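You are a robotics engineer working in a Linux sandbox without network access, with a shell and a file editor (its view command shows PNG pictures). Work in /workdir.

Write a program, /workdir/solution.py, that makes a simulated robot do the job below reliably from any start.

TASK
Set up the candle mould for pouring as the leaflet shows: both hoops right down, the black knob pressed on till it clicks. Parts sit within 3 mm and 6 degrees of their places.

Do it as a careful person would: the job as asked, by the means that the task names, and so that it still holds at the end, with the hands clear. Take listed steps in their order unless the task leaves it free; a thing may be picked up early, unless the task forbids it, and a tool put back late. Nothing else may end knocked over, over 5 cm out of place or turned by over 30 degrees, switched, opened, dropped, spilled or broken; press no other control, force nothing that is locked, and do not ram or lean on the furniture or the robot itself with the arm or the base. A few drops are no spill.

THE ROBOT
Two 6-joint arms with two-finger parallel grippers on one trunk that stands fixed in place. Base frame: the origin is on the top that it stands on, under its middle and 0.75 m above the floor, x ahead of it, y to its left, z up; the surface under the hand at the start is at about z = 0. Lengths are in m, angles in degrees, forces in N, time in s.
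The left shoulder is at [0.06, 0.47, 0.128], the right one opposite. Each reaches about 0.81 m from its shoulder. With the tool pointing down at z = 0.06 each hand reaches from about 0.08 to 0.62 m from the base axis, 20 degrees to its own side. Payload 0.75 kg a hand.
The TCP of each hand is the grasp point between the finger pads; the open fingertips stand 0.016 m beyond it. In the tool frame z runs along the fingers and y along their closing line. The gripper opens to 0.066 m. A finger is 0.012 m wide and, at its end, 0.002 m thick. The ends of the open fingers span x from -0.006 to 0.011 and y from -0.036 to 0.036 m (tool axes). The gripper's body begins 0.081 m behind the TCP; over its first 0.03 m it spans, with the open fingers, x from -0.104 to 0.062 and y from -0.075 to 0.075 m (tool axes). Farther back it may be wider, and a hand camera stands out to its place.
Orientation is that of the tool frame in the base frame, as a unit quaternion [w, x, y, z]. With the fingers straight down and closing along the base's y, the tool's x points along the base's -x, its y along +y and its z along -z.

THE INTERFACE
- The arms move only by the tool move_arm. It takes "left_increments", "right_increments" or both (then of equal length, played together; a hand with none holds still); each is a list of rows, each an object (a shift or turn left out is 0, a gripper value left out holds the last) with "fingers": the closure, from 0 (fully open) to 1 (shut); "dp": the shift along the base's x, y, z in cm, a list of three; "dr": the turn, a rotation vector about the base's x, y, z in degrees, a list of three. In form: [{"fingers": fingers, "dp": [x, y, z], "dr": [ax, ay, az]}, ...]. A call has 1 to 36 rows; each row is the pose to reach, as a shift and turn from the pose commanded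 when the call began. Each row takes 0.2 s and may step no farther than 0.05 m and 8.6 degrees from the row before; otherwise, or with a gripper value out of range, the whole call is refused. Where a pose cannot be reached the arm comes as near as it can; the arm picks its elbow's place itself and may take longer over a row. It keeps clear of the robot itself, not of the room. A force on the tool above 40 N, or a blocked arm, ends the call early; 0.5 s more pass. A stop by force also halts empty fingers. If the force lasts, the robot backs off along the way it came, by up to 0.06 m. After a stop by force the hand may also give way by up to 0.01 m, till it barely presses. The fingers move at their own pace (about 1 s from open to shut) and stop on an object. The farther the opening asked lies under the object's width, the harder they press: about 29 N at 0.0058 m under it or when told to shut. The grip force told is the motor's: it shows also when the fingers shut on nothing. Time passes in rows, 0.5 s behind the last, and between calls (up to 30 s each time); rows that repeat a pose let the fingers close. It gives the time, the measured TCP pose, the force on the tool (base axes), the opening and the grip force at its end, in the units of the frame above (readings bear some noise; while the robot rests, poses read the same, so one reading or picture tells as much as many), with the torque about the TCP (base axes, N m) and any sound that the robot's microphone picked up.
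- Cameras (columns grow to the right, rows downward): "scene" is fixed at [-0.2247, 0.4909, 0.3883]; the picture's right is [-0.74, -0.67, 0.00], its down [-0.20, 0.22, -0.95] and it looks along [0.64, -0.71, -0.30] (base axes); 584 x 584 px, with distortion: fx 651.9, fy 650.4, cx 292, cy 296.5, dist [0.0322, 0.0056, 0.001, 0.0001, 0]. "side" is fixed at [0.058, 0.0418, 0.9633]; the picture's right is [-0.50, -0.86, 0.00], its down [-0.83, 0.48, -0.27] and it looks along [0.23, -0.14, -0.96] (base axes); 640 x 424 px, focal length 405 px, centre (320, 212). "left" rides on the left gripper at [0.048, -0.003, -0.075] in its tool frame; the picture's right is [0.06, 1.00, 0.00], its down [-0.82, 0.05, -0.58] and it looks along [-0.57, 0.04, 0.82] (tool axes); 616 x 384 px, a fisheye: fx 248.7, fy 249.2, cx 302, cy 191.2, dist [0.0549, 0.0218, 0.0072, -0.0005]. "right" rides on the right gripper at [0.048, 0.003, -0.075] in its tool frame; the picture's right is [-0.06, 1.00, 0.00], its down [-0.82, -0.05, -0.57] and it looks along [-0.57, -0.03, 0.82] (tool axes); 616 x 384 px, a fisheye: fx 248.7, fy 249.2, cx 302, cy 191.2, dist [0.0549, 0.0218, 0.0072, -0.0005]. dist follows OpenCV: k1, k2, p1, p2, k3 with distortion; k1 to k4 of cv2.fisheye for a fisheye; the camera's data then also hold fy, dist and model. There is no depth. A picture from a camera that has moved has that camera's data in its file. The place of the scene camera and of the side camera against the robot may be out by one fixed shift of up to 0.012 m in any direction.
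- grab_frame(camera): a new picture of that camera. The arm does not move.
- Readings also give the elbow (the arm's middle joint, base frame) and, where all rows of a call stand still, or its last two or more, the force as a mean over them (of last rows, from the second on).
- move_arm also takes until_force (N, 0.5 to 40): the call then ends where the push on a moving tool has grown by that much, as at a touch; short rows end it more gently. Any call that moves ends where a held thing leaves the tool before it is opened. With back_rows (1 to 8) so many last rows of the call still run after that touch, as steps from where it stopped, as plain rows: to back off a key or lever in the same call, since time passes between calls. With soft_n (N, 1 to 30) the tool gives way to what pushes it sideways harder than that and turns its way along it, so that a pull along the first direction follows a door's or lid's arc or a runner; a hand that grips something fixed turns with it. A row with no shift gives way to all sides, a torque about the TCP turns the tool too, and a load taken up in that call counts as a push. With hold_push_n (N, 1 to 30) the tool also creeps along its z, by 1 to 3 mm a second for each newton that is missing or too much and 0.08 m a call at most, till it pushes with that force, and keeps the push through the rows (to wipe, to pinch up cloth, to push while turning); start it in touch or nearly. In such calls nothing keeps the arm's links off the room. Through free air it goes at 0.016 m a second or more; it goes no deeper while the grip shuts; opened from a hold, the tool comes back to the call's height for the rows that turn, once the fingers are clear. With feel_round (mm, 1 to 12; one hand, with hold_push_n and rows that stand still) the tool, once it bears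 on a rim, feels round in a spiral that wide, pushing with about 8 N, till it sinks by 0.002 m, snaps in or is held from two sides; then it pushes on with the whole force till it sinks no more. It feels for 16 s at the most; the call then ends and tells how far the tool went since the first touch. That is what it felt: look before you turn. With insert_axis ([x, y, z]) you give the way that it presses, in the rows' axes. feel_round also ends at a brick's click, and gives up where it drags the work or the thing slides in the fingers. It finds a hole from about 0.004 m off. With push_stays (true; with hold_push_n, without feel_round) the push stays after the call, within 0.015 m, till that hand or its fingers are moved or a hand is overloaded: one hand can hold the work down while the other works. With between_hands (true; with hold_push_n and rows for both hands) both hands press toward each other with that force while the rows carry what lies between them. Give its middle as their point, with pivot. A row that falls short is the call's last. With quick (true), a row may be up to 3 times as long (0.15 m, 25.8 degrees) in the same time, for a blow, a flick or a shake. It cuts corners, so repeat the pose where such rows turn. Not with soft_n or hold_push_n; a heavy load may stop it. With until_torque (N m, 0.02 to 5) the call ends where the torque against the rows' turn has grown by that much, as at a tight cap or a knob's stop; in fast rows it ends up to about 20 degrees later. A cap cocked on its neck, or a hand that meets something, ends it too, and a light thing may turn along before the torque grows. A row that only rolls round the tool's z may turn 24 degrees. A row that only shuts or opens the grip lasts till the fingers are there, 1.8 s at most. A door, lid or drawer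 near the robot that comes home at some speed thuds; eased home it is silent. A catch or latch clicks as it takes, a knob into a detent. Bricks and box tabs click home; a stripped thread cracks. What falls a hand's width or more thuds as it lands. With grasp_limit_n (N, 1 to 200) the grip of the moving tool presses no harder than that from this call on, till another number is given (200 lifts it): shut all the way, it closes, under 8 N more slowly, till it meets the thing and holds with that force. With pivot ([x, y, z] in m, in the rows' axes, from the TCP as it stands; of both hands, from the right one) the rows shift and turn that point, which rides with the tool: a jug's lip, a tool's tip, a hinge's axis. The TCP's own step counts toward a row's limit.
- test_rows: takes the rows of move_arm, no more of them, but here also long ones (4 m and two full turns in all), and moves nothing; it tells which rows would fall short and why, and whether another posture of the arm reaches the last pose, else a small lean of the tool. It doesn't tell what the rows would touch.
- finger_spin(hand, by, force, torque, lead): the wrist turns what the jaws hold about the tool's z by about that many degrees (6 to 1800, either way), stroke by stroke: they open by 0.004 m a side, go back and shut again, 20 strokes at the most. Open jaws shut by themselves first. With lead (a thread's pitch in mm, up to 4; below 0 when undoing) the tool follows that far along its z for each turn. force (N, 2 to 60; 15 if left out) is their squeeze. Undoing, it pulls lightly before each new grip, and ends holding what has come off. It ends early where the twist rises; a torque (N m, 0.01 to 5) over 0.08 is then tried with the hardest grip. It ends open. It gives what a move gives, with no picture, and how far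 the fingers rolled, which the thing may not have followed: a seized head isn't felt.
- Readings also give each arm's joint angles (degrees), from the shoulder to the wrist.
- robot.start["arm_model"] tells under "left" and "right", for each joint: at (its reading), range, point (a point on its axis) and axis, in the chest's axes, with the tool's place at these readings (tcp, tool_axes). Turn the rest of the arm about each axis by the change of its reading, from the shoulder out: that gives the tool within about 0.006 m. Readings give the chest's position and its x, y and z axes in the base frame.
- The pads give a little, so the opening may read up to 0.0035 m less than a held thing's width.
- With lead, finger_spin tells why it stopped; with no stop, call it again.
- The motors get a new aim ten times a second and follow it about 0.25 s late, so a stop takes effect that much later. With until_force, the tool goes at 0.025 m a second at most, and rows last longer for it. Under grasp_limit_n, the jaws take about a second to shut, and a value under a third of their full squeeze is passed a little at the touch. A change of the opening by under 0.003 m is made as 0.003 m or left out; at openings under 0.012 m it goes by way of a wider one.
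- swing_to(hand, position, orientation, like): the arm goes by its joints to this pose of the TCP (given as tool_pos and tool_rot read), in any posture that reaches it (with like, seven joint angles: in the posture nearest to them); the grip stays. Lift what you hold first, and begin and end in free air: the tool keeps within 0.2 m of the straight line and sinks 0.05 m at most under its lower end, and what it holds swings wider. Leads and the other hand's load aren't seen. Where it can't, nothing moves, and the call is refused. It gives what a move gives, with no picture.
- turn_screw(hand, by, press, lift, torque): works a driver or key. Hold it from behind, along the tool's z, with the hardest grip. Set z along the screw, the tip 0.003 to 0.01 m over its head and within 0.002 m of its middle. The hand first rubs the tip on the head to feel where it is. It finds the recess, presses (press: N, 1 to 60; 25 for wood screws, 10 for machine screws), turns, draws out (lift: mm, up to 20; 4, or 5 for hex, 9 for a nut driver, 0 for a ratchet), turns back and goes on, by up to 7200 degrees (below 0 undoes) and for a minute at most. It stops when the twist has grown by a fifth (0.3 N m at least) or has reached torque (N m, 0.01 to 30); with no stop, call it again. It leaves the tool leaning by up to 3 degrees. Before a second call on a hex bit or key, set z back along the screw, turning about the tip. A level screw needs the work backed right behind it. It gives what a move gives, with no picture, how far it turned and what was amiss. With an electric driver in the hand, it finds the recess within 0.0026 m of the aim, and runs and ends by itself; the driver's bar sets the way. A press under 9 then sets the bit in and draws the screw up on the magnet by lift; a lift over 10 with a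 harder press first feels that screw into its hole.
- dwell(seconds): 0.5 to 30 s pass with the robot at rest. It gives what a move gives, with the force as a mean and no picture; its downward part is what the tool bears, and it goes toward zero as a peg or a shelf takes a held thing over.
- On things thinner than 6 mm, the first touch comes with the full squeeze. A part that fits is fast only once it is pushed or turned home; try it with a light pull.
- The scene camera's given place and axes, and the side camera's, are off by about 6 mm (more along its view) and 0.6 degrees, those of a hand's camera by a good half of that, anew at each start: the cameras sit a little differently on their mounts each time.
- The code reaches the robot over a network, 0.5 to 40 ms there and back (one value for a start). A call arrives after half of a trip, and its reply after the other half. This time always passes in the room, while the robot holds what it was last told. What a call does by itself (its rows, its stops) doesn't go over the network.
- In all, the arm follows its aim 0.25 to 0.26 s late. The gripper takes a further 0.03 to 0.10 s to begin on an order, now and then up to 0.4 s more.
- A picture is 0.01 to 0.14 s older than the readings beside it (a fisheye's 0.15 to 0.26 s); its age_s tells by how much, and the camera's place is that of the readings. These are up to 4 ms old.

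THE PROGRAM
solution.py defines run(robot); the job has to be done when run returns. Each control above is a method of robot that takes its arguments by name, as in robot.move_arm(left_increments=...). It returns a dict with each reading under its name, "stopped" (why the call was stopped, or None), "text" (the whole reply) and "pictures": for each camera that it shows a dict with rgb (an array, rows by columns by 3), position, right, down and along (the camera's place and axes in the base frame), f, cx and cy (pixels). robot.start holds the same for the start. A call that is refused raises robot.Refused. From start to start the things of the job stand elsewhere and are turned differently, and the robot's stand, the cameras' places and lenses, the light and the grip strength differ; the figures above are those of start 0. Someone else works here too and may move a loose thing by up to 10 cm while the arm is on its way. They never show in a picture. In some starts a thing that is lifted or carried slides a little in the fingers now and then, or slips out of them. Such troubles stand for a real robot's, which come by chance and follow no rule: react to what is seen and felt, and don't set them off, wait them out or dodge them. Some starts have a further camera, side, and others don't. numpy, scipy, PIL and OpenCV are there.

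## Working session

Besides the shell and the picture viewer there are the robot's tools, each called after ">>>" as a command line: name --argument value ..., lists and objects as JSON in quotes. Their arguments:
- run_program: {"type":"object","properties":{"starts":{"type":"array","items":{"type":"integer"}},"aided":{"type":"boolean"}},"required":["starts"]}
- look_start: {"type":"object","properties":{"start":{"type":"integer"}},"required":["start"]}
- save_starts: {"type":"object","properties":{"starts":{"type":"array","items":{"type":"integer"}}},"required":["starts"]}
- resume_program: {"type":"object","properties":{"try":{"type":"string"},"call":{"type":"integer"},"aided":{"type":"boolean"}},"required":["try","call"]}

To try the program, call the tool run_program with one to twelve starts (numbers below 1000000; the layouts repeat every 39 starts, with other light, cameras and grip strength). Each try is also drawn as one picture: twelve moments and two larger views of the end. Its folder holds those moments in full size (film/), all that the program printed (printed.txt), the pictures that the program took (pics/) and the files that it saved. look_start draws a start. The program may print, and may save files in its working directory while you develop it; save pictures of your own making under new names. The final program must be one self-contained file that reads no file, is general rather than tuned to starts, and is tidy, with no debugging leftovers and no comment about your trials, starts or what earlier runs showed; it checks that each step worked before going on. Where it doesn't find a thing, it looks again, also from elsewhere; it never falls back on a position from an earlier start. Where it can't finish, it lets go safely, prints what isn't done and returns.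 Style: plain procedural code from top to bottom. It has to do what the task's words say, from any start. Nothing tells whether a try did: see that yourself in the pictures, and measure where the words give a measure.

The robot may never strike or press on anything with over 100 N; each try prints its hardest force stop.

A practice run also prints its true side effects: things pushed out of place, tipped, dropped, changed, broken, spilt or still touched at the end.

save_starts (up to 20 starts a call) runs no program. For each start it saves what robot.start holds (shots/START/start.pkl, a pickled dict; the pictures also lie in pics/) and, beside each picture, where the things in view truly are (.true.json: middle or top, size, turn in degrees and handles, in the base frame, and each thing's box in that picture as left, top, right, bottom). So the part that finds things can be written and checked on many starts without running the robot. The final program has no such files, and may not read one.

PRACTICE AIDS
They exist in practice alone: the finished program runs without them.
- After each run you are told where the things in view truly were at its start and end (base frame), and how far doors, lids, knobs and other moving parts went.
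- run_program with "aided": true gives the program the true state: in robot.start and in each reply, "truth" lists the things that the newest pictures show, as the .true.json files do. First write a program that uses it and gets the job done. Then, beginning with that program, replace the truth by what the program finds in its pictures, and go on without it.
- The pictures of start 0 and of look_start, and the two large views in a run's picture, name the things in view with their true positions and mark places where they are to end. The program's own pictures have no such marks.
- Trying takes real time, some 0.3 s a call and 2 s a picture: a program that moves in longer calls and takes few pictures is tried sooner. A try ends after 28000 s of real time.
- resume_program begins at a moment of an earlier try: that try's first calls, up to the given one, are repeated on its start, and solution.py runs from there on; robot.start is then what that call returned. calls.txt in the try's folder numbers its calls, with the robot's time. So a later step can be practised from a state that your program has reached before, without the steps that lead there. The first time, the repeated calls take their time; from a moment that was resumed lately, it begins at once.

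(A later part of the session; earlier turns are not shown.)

```bash
cd /workdir/src; cat e_plan.py
```

```text
# ---------------------------------------------------------------- planning

# For each part, heights of its foot in mm: where it is clear of the mould, where it meets the rim that it has
# to pass, the stages that it is lowered by and where it rests; and the yaws that it may have, if it shows one.
SEATS = {"pin": dict(clear=42, rim=25, stages=[12.5], rest=15),
         "first half": dict(clear=47, rim=35, stages=[30, 22.5], rest=25, yaws=[-90]),
         "second half": dict(clear=47, rim=35, stages=[30, 22.5], rest=25, yaws=[90]),
         "large hoop": dict(clear=188, rim=125, stages=[119, 105, 91, 81, 70], rest=35),
         "small hoop": dict(clear=188, rim=125, stages=[119, 107, 95, 83], rest=86.5),
         "collar": dict(clear=188, rim=125, stages=[119, 110], rest=113),
         "bar": dict(clear=186, rim=171, stages=[165, 153, 138], rest=141, yaws=[90, -90]),
         "knob": dict(clear=186, rim=171, stages=[165, 156], rest=157.5)}
DETOUR = dict.fromkeys(SHAPES, 3.0) | dict(pin=20.0)

# The hand as boxes (x from, x to, y from, y to, z from, z to); a finger's y counts from its tip.
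FINGER_BOXES = np.array([(-4, 12, 0, 4, 8, 16), (-9, 14, 0, 10, -5, 8), (-15, 17, 1, 17, -22, -5),
                         (-22, 21, 2, 26, -40, -22), (-28, 28, 5, 30, -81, -40)]) * MM
PALM_BOXES = np.array([(-104, 62, -75, 75, -150, -81), (34, 66, -20, 20, -100, -66), (-50, 50, -50, 50, -240, -150)]) * MM
SIZE = dict(pin=(17.3, 156), half=(23, 100), red=(28.4, 16), blue=(26.5, 16), collar=(29, 28), bar=(33.5, 14), knob=(10, 21))
WIDTH_AND_HEIGHT = dict(red=(56.8, 14), blue=(53, 11), collar=(56, 17), knob=(19.8, 12))
MOST_TILT = dict(pin=85, half=10, red=10, blue=20, collar=40, bar=10, knob=20)
PAD = np.array([4.5, 0, 9]) * MM
ALL_ROUND = np.arange(0, 360, 15)


def obstacles(without=None):
    """Points on all that stands on the board, and on the slope behind it that is kept for the leaflet."""
    z, y = np.meshgrid(np.arange(0, 0.27, 0.015), np.arange(-0.25, 0.25, 0.015))
    slope = np.c_[0.203 + 0.63 * z.ravel(), y.ravel(), z.ravel()]
    bodies = [SCENE["board"], SCENE["base"]] + [part for name, part in PARTS.items() if name != without]
    return np.vstack([slope] + [surface_points(b) for b in bodies])


def hand_boxes(opening):
    return np.vstack([FINGER_BOXES + np.array([0, 0, 1, 1, 0, 0]) * opening / 2, PALM_BOXES])


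def clearance(tool, opening, cloud, held=None):
    """The least gap between the hand, with what it holds, and the points."""
    X = local(tool, cloud)
    X = X[(np.abs(X[:, :2]) < 0.14).all(1) & (X[:, 2] < 0.05)]
    X[:, 1] = np.abs(X[:, 1])
    boxes = hand_boxes(opening)
    gap = norm(np.maximum(0, np.maximum(boxes[:, ::2] - X[:, None], X[:, None] - boxes[:, 1::2]))).min(initial=0.035)
    if held:
        radius, height = np.array(SIZE[held["kind"]]) * MM
        X = local(carried(tool, held), cloud)
        if held["kind"] == "pin":
            radius = np.where(X[:, 2] > 0.03, 3 * MM, radius)
        beside, beyond = norm(X[:, :2]) - radius, np.maximum(-X[:, 2], X[:, 2] - height)
        gap = min(gap, np.hypot(np.maximum(beside, 0), np.maximum(beyond, 0)).min())
    return gap


def palm_height(tool):
    corners = np.array([(b[i], s * b[3], b[k]) for b in PALM_BOXES for i in (0, 1) for s in (-1, 1) for k in (4, 5)])
    return world(tool, corners)[:, 2].min()


def lowest_point(part):
    radius, height = np.array(SIZE[part["kind"]]) * MM
    upness = part["R"][2, 2]
    return part["p"][2] + min(0, height * upness) - radius * np.sqrt(max(0, 1 - upness ** 2))


def fingertips(tool, opening):
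    return world(tool, lattice([-1 * MM, 11.3 * MM], [-opening / 2, opening / 2], [15.6 * MM]))


def headroom(tool, held=None):
    """How high the hand, with what it holds, is over the mat."""
    tips = fingertips(tool, FULL_OPENING)[:, 2].min()
    return min(palm_height(tool), tips, lowest_point(carried(tool, held)) if held else np.inf) - MAT


def raised(pose, dz):
    return dict(pose, p=pose["p"] + dz * UP)


def backed(tool, distance):
    return dict(tool, p=world(tool, [0, 0, -distance]))


def tool_for(part, held):
    """The tool's pose that gives a held part the pose of part."""
    R = part["R"] @ held["R"].T
    return dict(p=part["p"] - R @ held["p"], R=R)


def grip(kind, yaw, tilt, pinch, width, slack, cost):
    """A part's pose in the tool's axes with its point pinch between the pads, which come in width + slack apart."""
    R, pinch = upright(yaw * DEG, tilt * DEG).T, np.array(pinch) * MM
    return dict(p=PAD - R @ pinch, R=R, kind=kind, solids=SHAPES[kind], pinch=pinch, width=width * MM,
                opening=min(FULL_OPENING, (width + slack) * MM), cost=cost + 2 * tilt * DEG)


def grips(part):
    """The grips on a part, cheapest first, in groups that differ only by a turn that the part doesn't show."""
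    kind, groups = part["kind"], []
    for slack, cost in ((14, 0), (8, 1.5)):
        if kind == "bar":
            groups += [[grip(kind, yaw, 0, (x, 0, 10), 16, slack, cost + abs(x) / 8)] for yaw in (0, 180) for x in (0, -4, 4)]
        elif kind == "half" and stands(part):
            groups += [[grip(kind, yaw, 0, (8, 0, 90), 42, slack, cost)] for yaw in (0, 180)]
            groups += [[grip(kind, angle + side, tilt, rz(angle * DEG) @ (19.5, 0, 90), 3, slack, cost + 2)]
                       for angle in (0, -25, 25, -50, 50) for side in (-90, 90) for tilt in (0, 20)]
        elif kind == "half":
            groups += [[grip(kind, yaw, tilt, (x, 0, z), 46, slack, cost + x / 10 + (50 - z) / 20)]
                       for yaw in (0, 180) for tilt in (55, 65, 75, 85) for x in (2, 10.5) for z in (50, 35)]
        elif kind == "pin":
            for tilt in range(0, 81, 10):
                heights = [(156 - 64 / np.cos(tilt * DEG), 0)] if tilt < 55 else [(50, 0), (35, 0.5), (64, 1)]
                groups += [[grip(kind, yaw, tilt, (0, 0, z), 6, 2 * slack, cost + more) for yaw in ALL_ROUND]
                           for z, more in heights]
        else:
            width, z = WIDTH_AND_HEIGHT[kind]
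            groups += [[grip(kind, yaw, tilt, (0, 0, z + 2 * np.sin(2 * tilt * DEG)), width, slack, cost)
                        for yaw in ALL_ROUND] for tilt in range(0, 81, 10)]
    return sorted(groups, key=lambda group: group[0]["cost"])


def tilt_of(held):
    return np.arccos(np.clip(-held["R"][2, 2], -1, 1))


def strain(hand, poses):
    """How awkward the poses are for the arm; infinite if one is out of reach."""
    worst = 0
    for pose in poses:
        q = joints_to(hand, pose)
        if q is None or palm_height(pose) < MAT + 0.008:
            return np.inf
        q = q / DEG
        worst = max(worst, max(0, 45 - q[2]) / 15 + max(0, q[2] - 150) / 15 + (q[3] / 45) ** 2
                    + max(0, 30 - q[4]) / 15 + (q[5] / 200) ** 2 + max(0, abs(q[5]) - 150) / 8)
    return worst


def pose_cost(hand, poses, opening, cloud):
    """How awkward and how crowded the poses are for a hand; the first is the lowest."""
    tips = fingertips(poses[0], opening)
    cost = strain(hand, poses) if (tips[:, 2] > ground(tips[:, :2])).all() else np.inf
    gap = min(clearance(pose, opening, cloud) for pose in poses) if cost < np.inf else 0
    return cost + 3 * max(0, 1 - gap / 0.018) ** 2 + (4 * MM / gap) ** 2 if gap > 1.5 * MM else np.inf


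def lifted(hand, pose, z):
    """The pose at another height, drawn toward the shoulder as far as the arm's reach asks; None if that fails."""
    back = ARM[hand]["errors"][6:8] - pose["p"][:2]
    for share in np.arange(0, 0.45, 0.03):
        moved = dict(p=np.r_[pose["p"][:2] + share * back, z], R=pose["R"])
        q = joints_to(hand, moved)
        if q is not None and q[2] > 25 * DEG:
            return moved
    return None


def ways_between(hand, start, goal):
    """Lists of waypoints that go up, across (round about, perhaps) and down; short and low ones first."""
    way = goal["p"] - start["p"] + 1e-9
    side = np.cross(UP, way) / norm(way[:2])
    lowest = 0 if ARM[hand]["holds"] or norm(way[:2]) < 0.04 else 0.15
    ups, downs = ([pose for pose in [end] + [lifted(hand, end, z) for z in np.arange(end["p"][2] + 0.025, 0.335, 0.025)]
                   if pose and pose["p"][2] > lowest] for end in (start, goal))
    halfway = tool_at(ARM[hand]["errors"], (ARM[hand]["q"] + joints_to(hand, goal)) / 2)["R"]
    bends = [[lifted(hand, dict(p=start["p"] + way / 2 + bend * side, R=halfway), z)]
             for bend in (0, -0.06, 0.06, -0.12, 0.12, -0.2, 0.2) for z in np.arange(0.05, 0.335, 0.04) if z > lowest]
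    ways = [[start, up] + bend + [down, goal] for up in ups for down in downs for bend in [[]] + bends if all(bend)]

    def effort(poses):
        p = np.array([pose["p"] for pose in poses])
        return norm(np.diff(p, axis=0)) @ (0.4 + p[1:, 2] + p[:-1, 2]) + 0.01 * len(p)
    return sorted(ways, key=effort)


def route(hand, goal, opening):
    """Waypoints on a clear way to a tool pose.  Near its ends the way may be as tight as they are."""
    arm, cloud, start = ARM[hand], obstacles(), tool_of(hand)
    if joints_to(hand, goal) is None:
        raise RuntimeError(f"the {hand} hand can't reach {goal['p'].round(3)}")

    def gap(tool):
        return min(clearance(tool, opening, cloud, arm["holds"]), headroom(tool, arm["holds"]))

    def leeway(a, b):
        q = [arm["q"] if pose is start else joints_to(hand, pose) for pose in (a, b)]
        tools = [tool_at(arm["errors"], q) for q in joint_path(hand, *q, 0.015)]
        gaps = [(gap(tool), min(tight + 0.2 * norm(tool["p"] - p) for p, tight in ends)) for tool in tools]
        return min((gap for gap, enough in gaps if gap < enough), default=np.inf)

    ends = [(pose["p"], 0.7 * gap(pose) - 0.001) for pose in (start, goal)]
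    ways, known = ways_between(hand, start, goal), {}
    for margin in (0.02, 0.01, 0.005):
        for poses in ways:
            legs = [(a, b) for a, b in zip(poses, poses[1:]) if a is not b]
            for a, b in sorted(legs, key=lambda leg: (id(leg[0]), id(leg[1])) not in known):
                if (id(a), id(b)) not in known:
                    known[id(a), id(b)] = leeway(a, b)
                if known[id(a), id(b)] < margin:
                    break
            else:
                return [b for _, b in legs]
    raise RuntimeError(f"the {hand} hand finds no clear way")


def viewpoint(hand, point, back, height, swing=0.0):
    """A tool pose from which the camera looks at a point from the side of its own arm."""
    away = point[:2] - ARM[hand]["errors"][6:8]
    yaw = np.arctan2(away[1], away[0]) + swing
    for more, tilt in lattice(np.arange(0, 0.4, 0.03), np.array([0, 10, 20]) * DEG):
        pose = dict(p=np.r_[point[:2], height] - rz(yaw)[:, 0] * (back + more), R=upright(yaw, tilt))
        if strain(hand, [pose]) < 1 and clearance(pose, FULL_OPENING, obstacles()) > 0.015:
            return pose
    raise RuntimeError(f"the {hand} hand finds no place to look from")


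def hover(part, held):
    """The tool's pose drawn back from its grip on a part, with the fingertips well clear of that."""
    ends = world(held, np.outer([0, SIZE[part["kind"]][1] * MM], UP))
    return backed(tool_for(part, held), max(0.045, 0.04 - ends[:, 2].min()))


def handling_cost(hand, part, held, cloud):
    """How awkward it is for a hand to take the part up, or put it down, with this grip."""
    tool = tool_for(part, held)
    return pose_cost(hand, [tool, backed(tool, 0.022), hover(part, held)], held["opening"], cloud)


def cheapest(options):
    return min(options, key=lambda option: option[0])


def seat_plan(hand, name, held, cloud):
    """The best yaw at which a hand can bring the part it holds to its seat, as (cost, yaw).

    The base is at the end of the left arm's reach, so that arm seats only the pin, which doesn't stand safely.
    """
    seat, options = SEATS[name], [(np.inf, 0)]
    cloud = cloud[norm(cloud[:, :2]) > 0.035]
    by_wall = norm(held["pinch"][:2]) > 15 * MM
    if (hand == "right" or name == "pin") and tilt_of(held) < (MOST_TILT[held["kind"]] + 8) * DEG and not by_wall:
        for yaw in np.array(seat.get("yaws", ALL_ROUND)) * DEG:
            poses = [tool_for(dict(p=z * MM * UP, R=rz(yaw)), held) for z in (seat["stages"][-1], seat["clear"])]
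            options.append((pose_cost(hand, poses, held["opening"], cloud) + 2 * (hand == "left"), yaw))
    return cheapest(options)


def take_plan(name, part, cloud, hands, detour):
    """The best hand and grip for a part, as (cost, hand, grip); one that can't seat it costs a detour."""
    best = (np.inf, None, None)
    for group in grips(part):
        for hand in hands:
            if group[0]["cost"] < best[0]:
                cost, held = cheapest((handling_cost(hand, part, held, cloud), held) for held in group)
                if cost + held["cost"] < best[0]:
                    cost += held["cost"] + min(seat_plan(hand, name, held, cloud)[0], detour)
                    best = cheapest([best, (cost, hand, held)])
    return best


def landing(place, held):
    """A part's pose as it is let go on a place.  A squat one in a slanting grip leans, to keep the hand off the mat."""
    lean = 0 if held["kind"] in ("pin", "half") else np.clip(tilt_of(held) - 42 * DEG, 0, 28 * DEG)
    part = dict(place, R=turn(lean * tool_for(place, held)["R"][:, 1]) @ place["R"])
    return raised(part, MAT - lowest_point(part))


def rest_plan(hand, name, held):
    """Where on the mat a hand should stand its part so that the right hand can take it and seat it."""
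    kind, cloud, best = KINDS[name], obstacles(name), (np.inf, None)
    spots = lattice(np.arange(-0.12, 0.16, 0.02), span(0.34, 0.02))
    room = cKDTree(cloud[:, :2]).query(spots)[0] - SIZE[kind][0] * MM
    spots = spots[(room > 0.018) & (np.abs(spots).max(1) > 0.08)]
    reach = np.max([norm(spots - ARM[h]["errors"][6:8]) for h in (hand, "right")], 0)
    for tried, spot in enumerate(spots[np.argsort(np.abs(reach - 0.4 - 0.1 * np.sin(tilt_of(held))))]):
        places = [standing(kind, spot, yaw * DEG) for yaw in ALL_ROUND]
        options = [(handling_cost(hand, landing(place, held), held, cloud), place) for place in places]
        for cost, place in sorted(options, key=lambda option: option[0])[:8 if kind in ("half", "bar") else 1]:
            if cost < best[0]:
                best = cheapest([best, (cost + take_plan(name, place, cloud, ["right"], np.inf)[0], place)])
        if best[0] < 1 + 0.04 * tried:
            break
    if best[1] is None:
        raise RuntimeError("there is no place to stand it")
    return best[1]
```

```bash
cd /workdir/src; cat f_do.py x_run.py z_dev.py; cat ../build.sh; cat ../dev/plan39.py
```

```text
# ---------------------------------------------------------------- handling

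def closure(opening):
    return float(np.clip(1 - opening / FULL_OPENING, 0, 1))


def set_fingers(robot, hand, opening):
    arm = ARM[hand]
    return send(robot, hand, [arm["q"] - sag(arm["q"]) + arm["bias"]] * (4 if opening else 7), closure(opening))


def retire(robot, hand):
    home = robot_pose(hand, *PARK[hand])
    if norm(tool_of(hand)["p"] - home["p"]) > 0.03:
        go(robot, hand, route(hand, home, ARM[hand]["opening"]))


def travel(robot, hand, goal, opening=None):
    """Take a hand to a pose by a clear way, with the other arm out of it."""
    retire(robot, "left" if hand == "right" else "right")
    poses = route(hand, goal, max(opening or 0, ARM[hand]["opening"]))
    go(robot, hand, poses, None if opening is None else closure(opening))


def settle(robot, hand, goal, point, tolerance, tries=5):
    """Nudge the tool until its point lies, sideways, within tolerance of where the goal pose has it."""
    for attempt in range(tries):
        miss = world(goal, point) - world(tool_of(hand), point)
        if norm(miss[:2]) < tolerance and abs(miss[2]) < 1.5 * MM:
            break
        go(robot, hand, [goal], step=0.004)
    trace("settle", attempt, world(goal, point) - world(tool_of(hand), point))


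def view(robot, hand, point, back, height, swing=0.0):
    travel(robot, hand, viewpoint(hand, point, back, height, swing), FULL_OPENING)
    return look(robot, hand)


def held_part(hand):
    return carried(tool_of(hand), ARM[hand]["holds"])


def foot_height(hand):
    return held_part(hand)["p"][2] / MM


def gripping(hand, held):
    return max(1.2 * MM, held["width"] - 7 * MM) < ARM[hand]["opening"] < held["width"] + 4.5 * MM


def centred(held):
    """A held part as the shut fingers have it: midway between the pads, and flat against them."""
    axis, pinch = held["R"][:, 2], world(held, held["pinch"])
    level = turn(np.cross(axis, axis * [1, 0, 1]))
    return dict(held, R=level @ held["R"], p=pinch * [1, 0, 1] + level @ (held["p"] - pinch))


def check_held(robot, hand):
    """Measure how the part sits in the fingers; it may have slid or swung."""
    cam = look(robot, hand)
    tool, held = cam["tool"], ARM[hand]["holds"]
    if not gripping(hand, held):
        raise RuntimeError("it is no longer in the fingers")
    part = fit_held(cam, held)
    trace("held", cam, part, held)
    ARM[hand]["holds"] = relative(tool, part)
    return cam


def fit_held(cam, held):
    tool = cam["tool"]
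    part, others, pad = carried(tool, held), surroundings(cam, held["name"]), world(tool, PAD)
    turns = lattice([0], span(12, 1.0), [0]) * DEG @ tool["R"].T
    shifts = lattice(span(6, 1.2), span(0.8, 0.8), span(10, 2.0)) * MM @ tool["R"].T
    cov = spread([1.5, 3, 2], [2, 0.7, 2], tool["R"], tool["R"])
    same, moved = (refine([cam], guess, others, cov, FINE, local(guess, pad))
                   for guess in (part, best_shift([cam], part, others, pad, turns, shifts)))
    return moved if clearly_better(moved, same) else same


def check_base(cam):
    """The base has a little play in its brackets: note where it is now."""
    cov = spread([0.01, 0.01, 0.3], [0.4, 0.4, 0.01])
    base = refine([cam], SCENE["base"], [SCENE["board"]] + things(cam), cov, FINE)
    trace("base", cam, base)
    SCENE["base"] = base


def lose(name, why):
    LAST_SEEN[name] = middle(PARTS.pop(name)) * [1, 1, 0]
    raise RuntimeError(why)


def check_loose(cam, name):
    """Note where a loose part is now, or give it up as lost if it isn't about where it was."""
    was = PARTS[name]
    part = fit_loose([cam], was, name)
    trace("fit", cam, part, was)
    if part["fit"] < 0.22:
        lose(name, "it isn't where it was")
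    PARTS[name] = part


def in_sight(hand, tool, point):
    cam = dict(ARM[hand]["lens"], **carried(tool, ARM[hand]["mount"]))
    return in_view(cam, project(cam, point + 0.015 * np.vstack([np.eye(3), -np.eye(3)]))).all()


def search(robot, name):
    """Look for a part: first round where it was last seen, then all over the board."""
    cams, near = [], LAST_SEEN.get(name)
    if near is not None:
        hand = min(HANDS, key=lambda h: norm(near - ARM[h]["errors"][6:9]) + 0.1 * (h == "left"))
        for back, swing in ((0.06, 0), (0.0, 50 * DEG), (0.0, -50 * DEG)):
            cams.append(view(robot, hand, near, back, 0.24, swing))
            if len(cams) > 1 and find(cams, name):
                return
    for hand in HANDS:
        for pose in SURVEY[hand]:
            travel(robot, hand, robot_pose(hand, *pose), FULL_OPENING)
            cams.append(look(robot, hand))
    if not find(cams, name):
        raise LookupError("it is nowhere to be seen")


def grasp(robot, name):
    """Shut the fingers of the better hand on a part, checking its place on the way.  Gives that hand."""
    cost, hand, held = take_plan(name, PARTS[name], obstacles(name), HANDS, DETOUR[KINDS[name]])
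    trace("take", name, cost, hand, held)
    if hand is None:
        lose(name, "neither hand can get at it")
    if in_sight(hand, hover(PARTS[name], held), PARTS[name]["p"]):
        travel(robot, hand, hover(PARTS[name], held), held["opening"])
        check_loose(look(robot, hand), name)
    else:
        check_loose(view(robot, hand, PARTS[name]["p"], 0.05, 0.2), name)
        travel(robot, hand, hover(PARTS[name], held), held["opening"])
    go(robot, hand, [hover(PARTS[name], held), tool_for(PARTS[name], held)], step=0.012)
    check_loose(look(robot, hand), name)
    settle(robot, hand, tool_for(PARTS[name], held), PAD, 1.0 * MM, 3)
    set_fingers(robot, hand, 0)
    trace("shut", hand, ARM[hand]["opening"])
    if not gripping(hand, held):
        lose(name, "the fingers missed it")
    part = relative(tool_of(hand), PARTS.pop(name))
    ARM[hand]["holds"] = centred(dict(held, name=name, p=part["p"], R=part["R"]))
    return hand


def take(robot, name):
    hand = grasp(robot, name)
    go(robot, hand, [raised(tool_of(hand), 0.02)], step=0.012)


def let_go(robot, hand):
    part = held_part(hand)
    set_fingers(robot, hand, part["opening"])
    PARTS[part["name"]], ARM[hand]["holds"] = part, None
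    withdraw(robot, hand)


def withdraw(robot, hand):
    """Draw the empty hand back along its fingers until nothing is near them."""
    tool, cloud, goal = tool_of(hand), obstacles(), None
    for back in np.arange(0.02, 0.15, 0.01):
        pose = backed(tool, back)
        if joints_to(hand, pose) is None:
            break
        goal = pose
        if clearance(pose, 0, cloud) > 0.016 and headroom(pose) > 0.03:
            break
    if goal:
        go(robot, hand, [goal], step=0.012)


def put_down(robot, hand, name):
    """Stand the held part on the mat, where the right hand can take it well."""
    arm = ARM[hand]
    place = rest_plan(hand, name, arm["holds"])

    def over_place(height):
        return raised(tool_for(landing(place, arm["holds"]), arm["holds"]), height)

    travel(robot, hand, over_place(0.02))
    check_held(robot, hand)
    settle(robot, hand, over_place(0.005), arm["holds"]["p"], 2 * MM, 2)
    go(robot, hand, [over_place(-0.002)], step=0.004, free=False)
    trace("foot", "put", held_part(hand))
    let_go(robot, hand)
    PARTS[name] = dict(place, name=name, p=np.r_[PARTS[name]["p"][:2], MAT])


def over_base(hand, z, yaw, aside=(0, 0)):
    """The tool's pose that stands the held part over the base: its foot z mm high, and aside (mm) off the axis."""
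    p = SCENE["base"]["p"] * [1, 1, 0] + rz(yaw) @ np.r_[aside, z] * MM
    return tool_for(dict(p=p, R=rz(yaw)), ARM[hand]["holds"])


def dip(robot, hand, yaw, aside):
    """Dip the pin's spigot into its hole with the shoulder alone, so that no other joint jerks it aside."""
    arm, rim = ARM[hand], SEATS["pin"]["rim"]
    way = jacobian(chain(arm["q"] + arm["errors"][:6]), held_part(hand)["p"] - arm["errors"][6:9])[3:, 1]
    start = over_base(hand, rim, yaw, aside)
    settle(robot, hand, dict(start, p=start["p"] + 2.5 * MM * way / way[2]), arm["holds"]["p"], 0.45 * MM, 8)
    swing = (rim - 4 - foot_height(hand)) * MM / way[2]
    drive(robot, hand, [arm["q"] + [0, share * swing, 0, 0, 0, 0] for share in (0.4, 0.7, 1)], free=False)
    trace("foot", "dip", held_part(hand))
    return foot_height(hand) < rim - 1.7


def lower(robot, hand, name, yaw, aside):
    """Lower the held part by its stages.  False if it comes to rest too high."""
    seat = SEATS[name]
    if name != "pin":
        settle(robot, hand, over_base(hand, seat["rim"] + 2.5, yaw, aside), ARM[hand]["holds"]["p"], 0.6 * MM)
    elif not dip(robot, hand, yaw, aside):
        return False
    for z in seat["stages"]:
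        go(robot, hand, [over_base(hand, z, yaw, aside)], step=0.004, free=False)
        trace("foot", z, held_part(hand))
        if foot_height(hand) > max(z, seat["rest"]) + 3.4:
            return False
    return True


def clicked():
    return "snap" in SCENE["heard"] or "click" in SCENE["heard"]


def press_home(robot, hand, yaw):
    """Press the knob harder and harder until it clicks."""
    for z in (152, 148, 143, 137, 130):
        go(robot, hand, [over_base(hand, z, yaw)], step=0.003, free=False)
        trace("foot", z, held_part(hand))
        if clicked():
            break
    return clicked()


def seat_part(robot, hand, name, yaw):
    """Bring the held part over the mould, line it up by sight and lower it; lift it and try again if it sticks.

    A half comes in from its own side.  Later tries aim at points round the measured axis.
    """
    seat, side = SEATS[name], np.array([KINDS[name] == "half", 0.0])
    travel(robot, hand, over_base(hand, seat["clear"], yaw, 55 * side))
    check_base(check_held(robot, hand))
    if side.any() or seat["clear"] - seat["rim"] > 30:
        go(robot, hand, [over_base(hand, seat["clear"], yaw, 55 * side),
                         over_base(hand, seat["rim"] + 9, yaw, 8 * side)], step=0.01)
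        check_base(check_held(robot, hand))
    for attempt in range(14):
        SCENE["heard"] = ""
        aside = 0.5 * side + 0.5 * np.sqrt(max(0, attempt - 1)) * rz(2.4 * attempt)[:2, 0]
        if lower(robot, hand, name, yaw, aside) and (name != "knob" or press_home(robot, hand, yaw)):
            let_go(robot, hand)
            return
        go(robot, hand, [over_base(hand, seat["rim"] + 7, yaw, 1.5 * side)], step=0.006, free=False)
        check_base(check_held(robot, hand))
    raise RuntimeError("it won't go down")


def yaw_for(part):
    """The yaw nearest to its own that a part may have on the mould."""
    yaw = np.arctan2(part["R"][1, 0], part["R"][0, 0])
    allowed = np.array(SEATS[part["name"]].get("yaws", [yaw / DEG])) * DEG
    return allowed[np.abs(wrap(allowed - yaw)).argmin()]


def on_mould(part):
    return norm((part["p"] - SCENE["base"]["p"])[:2]) < 0.006 and part["R"][2, 2] > 0.95


def judge(robot, name):
    """Look at the mould and note where the part has come to rest.  True if that is its place."""
    rest, cams = SEATS[name]["rest"], []
    place = dict(PARTS[name], p=SCENE["base"]["p"] * [1, 1, 0] + rest * MM * UP, R=rz(yaw_for(PARTS[name])))
    for swing in (-35, 25):
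        cams.append(view(robot, "right", place["p"], 0.09, 0.16 if rest < 100 else 0.21, swing * DEG))
        others = surroundings(None, name)
        part = best_shift(cams, place, others, place["p"], np.zeros((1, 3)), np.outer(np.arange(-2, 45), UP) * MM)
        part = refine(cams, part, others, spread([2, 2, 4], [0.6, 0.6, 3]), FINE)
        trace("judge", cams[-1], part, place)
        error = relative(place, part)
        if part["fit"] > 0.25 and norm(error["p"]) < 3 * MM and norm(rotvec(error["R"])) < 6 * DEG:
            PARTS[name] = place
            return name != "knob" or clicked()
    PARTS[name] = part
    if part["fit"] <= 0.25:
        lose(name, "it isn't on the mould")
    return False


def ease_down(robot, name):
    """Grip a part that sits too high or askew on the mould, straighten it and press it down.  True if it went."""
    hand = grasp(robot, name)
    yaw, rest = yaw_for(held_part(hand)), SEATS[name]["rest"]
    for z in (foot_height(hand) + 2, rest - 5):
        go(robot, hand, [over_base(hand, z, yaw)], step=0.004, free=False)
    trace("foot", "ease", held_part(hand))
    down = press_home(robot, hand, yaw) if name == "knob" else foot_height(hand) < rest + 2.5
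    let_go(robot, hand)
    return down


def recover(robot):
    """After a mishap: give up a part that has left the fingers, and draw an empty hand back."""
    for hand, arm in ARM.items():
        if arm["holds"]:
            heed(robot.dwell(seconds=1.5))
            if not gripping(hand, arm["holds"]):
                part, arm["holds"] = held_part(hand), None
                LAST_SEEN[part["name"]] = middle(part) * [1, 1, 0]
                if on_mould(part):
                    PARTS[part["name"]] = part
        if not arm["holds"] and tool_of(hand)["p"][2] < 0.2:
            set_fingers(robot, hand, min(FULL_OPENING, arm["opening"] + 0.006))
            withdraw(robot, hand)


def install(robot, name):
    """Get one part into its place, whatever state it is in."""
    for _ in range(20):
        hand = next((hand for hand in HANDS if ARM[hand]["holds"]), None)
        trace("mark", name)
        try:
            if hand:
                cost, yaw = seat_plan(hand, name, ARM[hand]["holds"], obstacles(name))
                if cost > DETOUR[KINDS[name]]:
                    put_down(robot, hand, name)
                else:
                    seat_part(robot, hand, name, yaw)
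            elif name not in PARTS:
                search(robot, name)
            elif not on_mould(PARTS[name]):
                take(robot, name)
            elif judge(robot, name) or ease_down(robot, name):
                return True
        except RuntimeError as trouble:
            print(f"{name}: {trouble}")
            trace("trouble", name)
            recover(robot)
    return False




def run(robot):
    wake(robot)
    cams = get_bearings(robot)
    for name in reversed(KINDS):
        find(cams, name)
    for name in KINDS:
        if not install(robot, name):
            print("Not done:", name)
            break
    for hand in HANDS:
        retire(robot, hand)
# ======== development harness (not part of the final program)
import pickle as _pk, os as _os, time as _time, copy as _copy, builtins as _bi
_LOG=[]; _HOOK=[]; _OUT=[]
_REPLAY=_os.environ.get('REPLAY')
def _note(*a):
    t=' '.join(str(x) for x in a); _OUT.append(t)
    if _REPLAY: _bi.print(t)
def print(*a):
    _note('!!',*a)
    if not _REPLAY: _bi.print('[%d]'%(len(_LOG)-1),' '.join(map(str,a)).replace('the commanded pose is now the measured one','')[:110])
def trace(tag,*a):
    for h in _HOOK: h(tag,*a)
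class _Rec:
    def __init__(s,robot): s._r=robot; s.start=robot.start; s.Refused=robot.Refused; _LOG.append(('start',{},robot.start))
    def __getattr__(s,n):
        f=getattr(s._r,n)
        def call(**k):
            r=f(**k); _LOG.append((n,k,r))
            ex=[l for l in r['text'].split('\n') if not l.startswith(('t:','left_','right_','chest','left joints','right joints'))]
            if n!='grab_frame' and (ex or r['stopped']): _note('  call',len(_LOG)-1,ex)
            return r
        return call
_run=run
def run(robot):
    t0=_time.process_time()
    try: _run(_Rec(robot))
    except Exception:
        import traceback; _note(traceback.format_exc()); print(traceback.format_exc().strip().split('\n')[-1])
    finally:
        _note('cpu %.0f s, calls %d, pictures %d'%(_time.process_time()-t0,len(_LOG)-1,_npic()))
        if not _REPLAY: _pk.dump(_LOG,open('log.pkl','wb')); open('notes.txt','w').write('\n'.join(_OUT)+'\n')
def _say(tag,*a):
    f=lambda v,k=1e3: '('+' '.join('%.1f'%(x*k) for x in v)+')'
    if tag=='settle': _note('  settle',a[0],f(a[1]))
    if tag=='register' and (a[1]['fit']<0.45 or a[2]<6 and norm(relative(a[1],a[0])['p']-a[0]['p'])>0.003): _note('  register pic%d %.2f/%.0f'%(_npic(),a[1]['fit'],a[1]['support']),f(relative(a[1],a[0])['p']-a[0]['p']))
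    if tag in('fit','judge'): _note('  %s pic%d %s %.2f/%.0f'%(tag,_npic(),a[1].get('name'),a[1]['fit'],a[1]['support']),f(a[1]['p']),'moved',f(a[1]['p']-a[2]['p']),f(rotvec(a[1]['R']@a[2]['R'].T),1/DEG))
    if tag=='held':
        h=relative(a[0]['tool'],a[1]); _note('  held pic%d %s %.2f/%.0f'%(_npic(),a[1]['name'],a[1]['fit'],a[1]['support']),'at',f(a[1]['p']),'change',f(h['p']-a[2]['p']),f(rotvec(h['R']@a[2]['R'].T),1/DEG))
    if tag=='base' and norm(a[1]['p']-SCENE['base']['p'])>0.0007: _note('  base %.2f/%.0f'%(a[1]['fit'],a[1]['support']),f(a[1]['p']))
    if tag=='take': _note('  take',a[0],'%.2f'%a[1],a[2],a[3] and 'tilt %.0f open %.0f pinch %s'%(tilt_of(a[3])/DEG,a[3]['opening']*1e3,f(a[3]['pinch'])),f(PARTS[a[0]]['p']))
    if tag=='shut': _note('  shut %.1f'%(a[1]*1e3))
    if tag=='foot': _note('  foot',a[0],f(a[1]['p']),_LOG[-1][2]['left_contact_force' if ARM['left']['holds'] else 'right_contact_force'])
    if tag=='mark':
        _note('== %s (call %d, pic %d)'%(a[0],len(_LOG)-1,_npic()))
        if not _REPLAY: _pk.dump((ARM,SCENE,PARTS,LAST_SEEN),open('mark_%d.pkl'%(len(_LOG)-1),'wb'))
def _npic(): return sum(n=='grab_frame' for n,k,r in _LOG)
def _resume(robot,path):
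    a,s,p,l=_pk.load(open('/workdir/runs/'+path,'rb')); ARM.update(a); SCENE.update(s); PARTS.update(p); LAST_SEEN.update(l)
_HOOK.append(_say)
#!/bin/bash
cd /workdir; cat src/[a-w]_*.py src/${1:-x_run}.py src/z_dev.py > solution.py
from rp import *
import json,time
from multiprocessing import Pool
S=load(); S._HOOK[:]=[]
from t10 import truth,NAME
def setup(n):
    st=pickle.load(open(f'/workdir/shots/{n}/start.pkl','rb'))
    class R: start=st
    S.wake(R); T=truth(n); b=[np.array(t['centre']) for t in T if t['name']=='mould base'][0]*[1,1,0]
    for h in S.HANDS: S.ARM[h]['errors'][6:9]=S.SHOULDER[h]-b
    hs=[t for t in T if t['name']=='mould half']
    for name,kind in S.KINDS.items():
        t=hs.pop() if kind=='half' and hs else next((t for t in T if t['name']==NAME[kind] and kind!='half'),None)
        if t is None: print(n,'no',name); continue
        if kind=='pin' and t['p'][2]<0.07:
            ax=np.array({14:(-.995,.02,-.1),22:(.92,.02,.39),32:(.04,-.995,-.1)}[n]); R=S.rz(np.arctan2(ax[1],ax[0]))@S.ry(np.arccos(ax[2]))
            S.PARTS[name]=dict(S.body(S.SHAPES[kind],t['p']-R[:,2]*.078,R),kind=kind,name=name); continue
        S.PARTS[name]=dict(S.standing(kind,t['p'][:2],np.radians(t['yaw'])),name=name)
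    for h in S.HANDS: move(h,S.robot_pose(h,*S.PARK[h]))
def move(h,pose): S.ARM[h]['q']=S.joints_to(h,pose)
S.go=lambda robot,h,poses,**k: move(h,poses[-1])
def trav(h,goal,op):
    o='left' if h=='right' else 'right'; home=S.robot_pose(o,*S.PARK[o])
    if S.norm(S.tool_of(o)['p']-home['p'])>.03: S.route(o,home,.066); move(o,home)
    r=S.route(h,goal,op); move(h,goal); return max(p['p'][2] for p in r)
def one(n):
    setup(n); out=f'{n:2}'; t0=time.time()
    for name,kind in S.KINDS.items():
        out+=' |'
        if name in S.PARTS:
          try:
            for k in range(4):
                cost,h,held=S.take_plan(name,S.PARTS[name],S.obstacles(name),S.HANDS,S.DETOUR[kind])
                if h is None: out+=' NONE'; break
                tilt=np.degrees(np.arccos(-held['R'][2,2])); out+=f' {h[0].upper()}'+(f'{tilt:.0f}' if tilt>1 else '')+(f'({cost:.1f})' if cost%3>.7 or cost>6 else '')+('w' if held['width']<.004 else '')+('n' if held['opening']-held['width']<.0085 else '')
                hv=S.hover(S.PARTS[name],held)
                if not S.in_sight(h,hv,S.PARTS[name]['p']): out+='v'; trav(h,S.viewpoint(h,S.PARTS[name]['p'],.05,.2),.066)
                trav(h,hv,held['opening']); move(h,S.raised(S.tool_for(S.PARTS.pop(name),held),.02)); S.ARM[h]['holds']=held=dict(held,name=name)
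                c,yaw=S.seat_plan(h,name,held,S.obstacles(name))
                if c<=S.DETOUR[kind]:
                    trav(h,S.over_base(h,S.SEATS[name]['clear'],yaw,(55 if kind=="half" else 0,0)),held['width']); S.ARM[h]['holds']=None
                    se=S.SEATS[name]; S.PARTS[name]=dict(S.body(S.SHAPES[kind],S.UP*se['rest']*1e-3,S.rz(yaw)),kind=kind,name=name)
                    move(h,S.tool_for(dict(p=S.UP*se['stages'][-1]*1e-3,R=S.rz(yaw)),held)); S.withdraw(None,h); trav("right",S.viewpoint("right",S.PARTS[name]["p"],.09,.16 if se["rest"]<100 else .21,-35*S.DEG),.066); break
                pl=S.rest_plan(h,name,held); trav(h,S.raised(S.tool_for(S.landing(pl,held),held),.02),held['width']); S.ARM[h]['holds']=None; S.PARTS[name]=dict(pl,name=name); move(h,S.hover(pl,held))
          except Exception as e:
            out+=' ERR '+str(e)[:40]; S.ARM[h]['holds']=None; move(h,S.robot_pose(h,*S.PARK[h]))
        else: out+=' -'
        se=S.SEATS[name]; S.PARTS[name]=dict(S.body(S.SHAPES[kind],S.UP*se['rest']*1e-3,S.rz(np.radians(se.get('yaws',[0])[0]))),kind=kind,name=name)
    return out+' %.0fs'%(time.time()-t0)
if __name__=='__main__':
    with Pool(2) as p:
        for o in p.imap(one,[int(a) for a in sys.argv[1:]] or [n for n in range(39) if n!=36]): print(o)
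```

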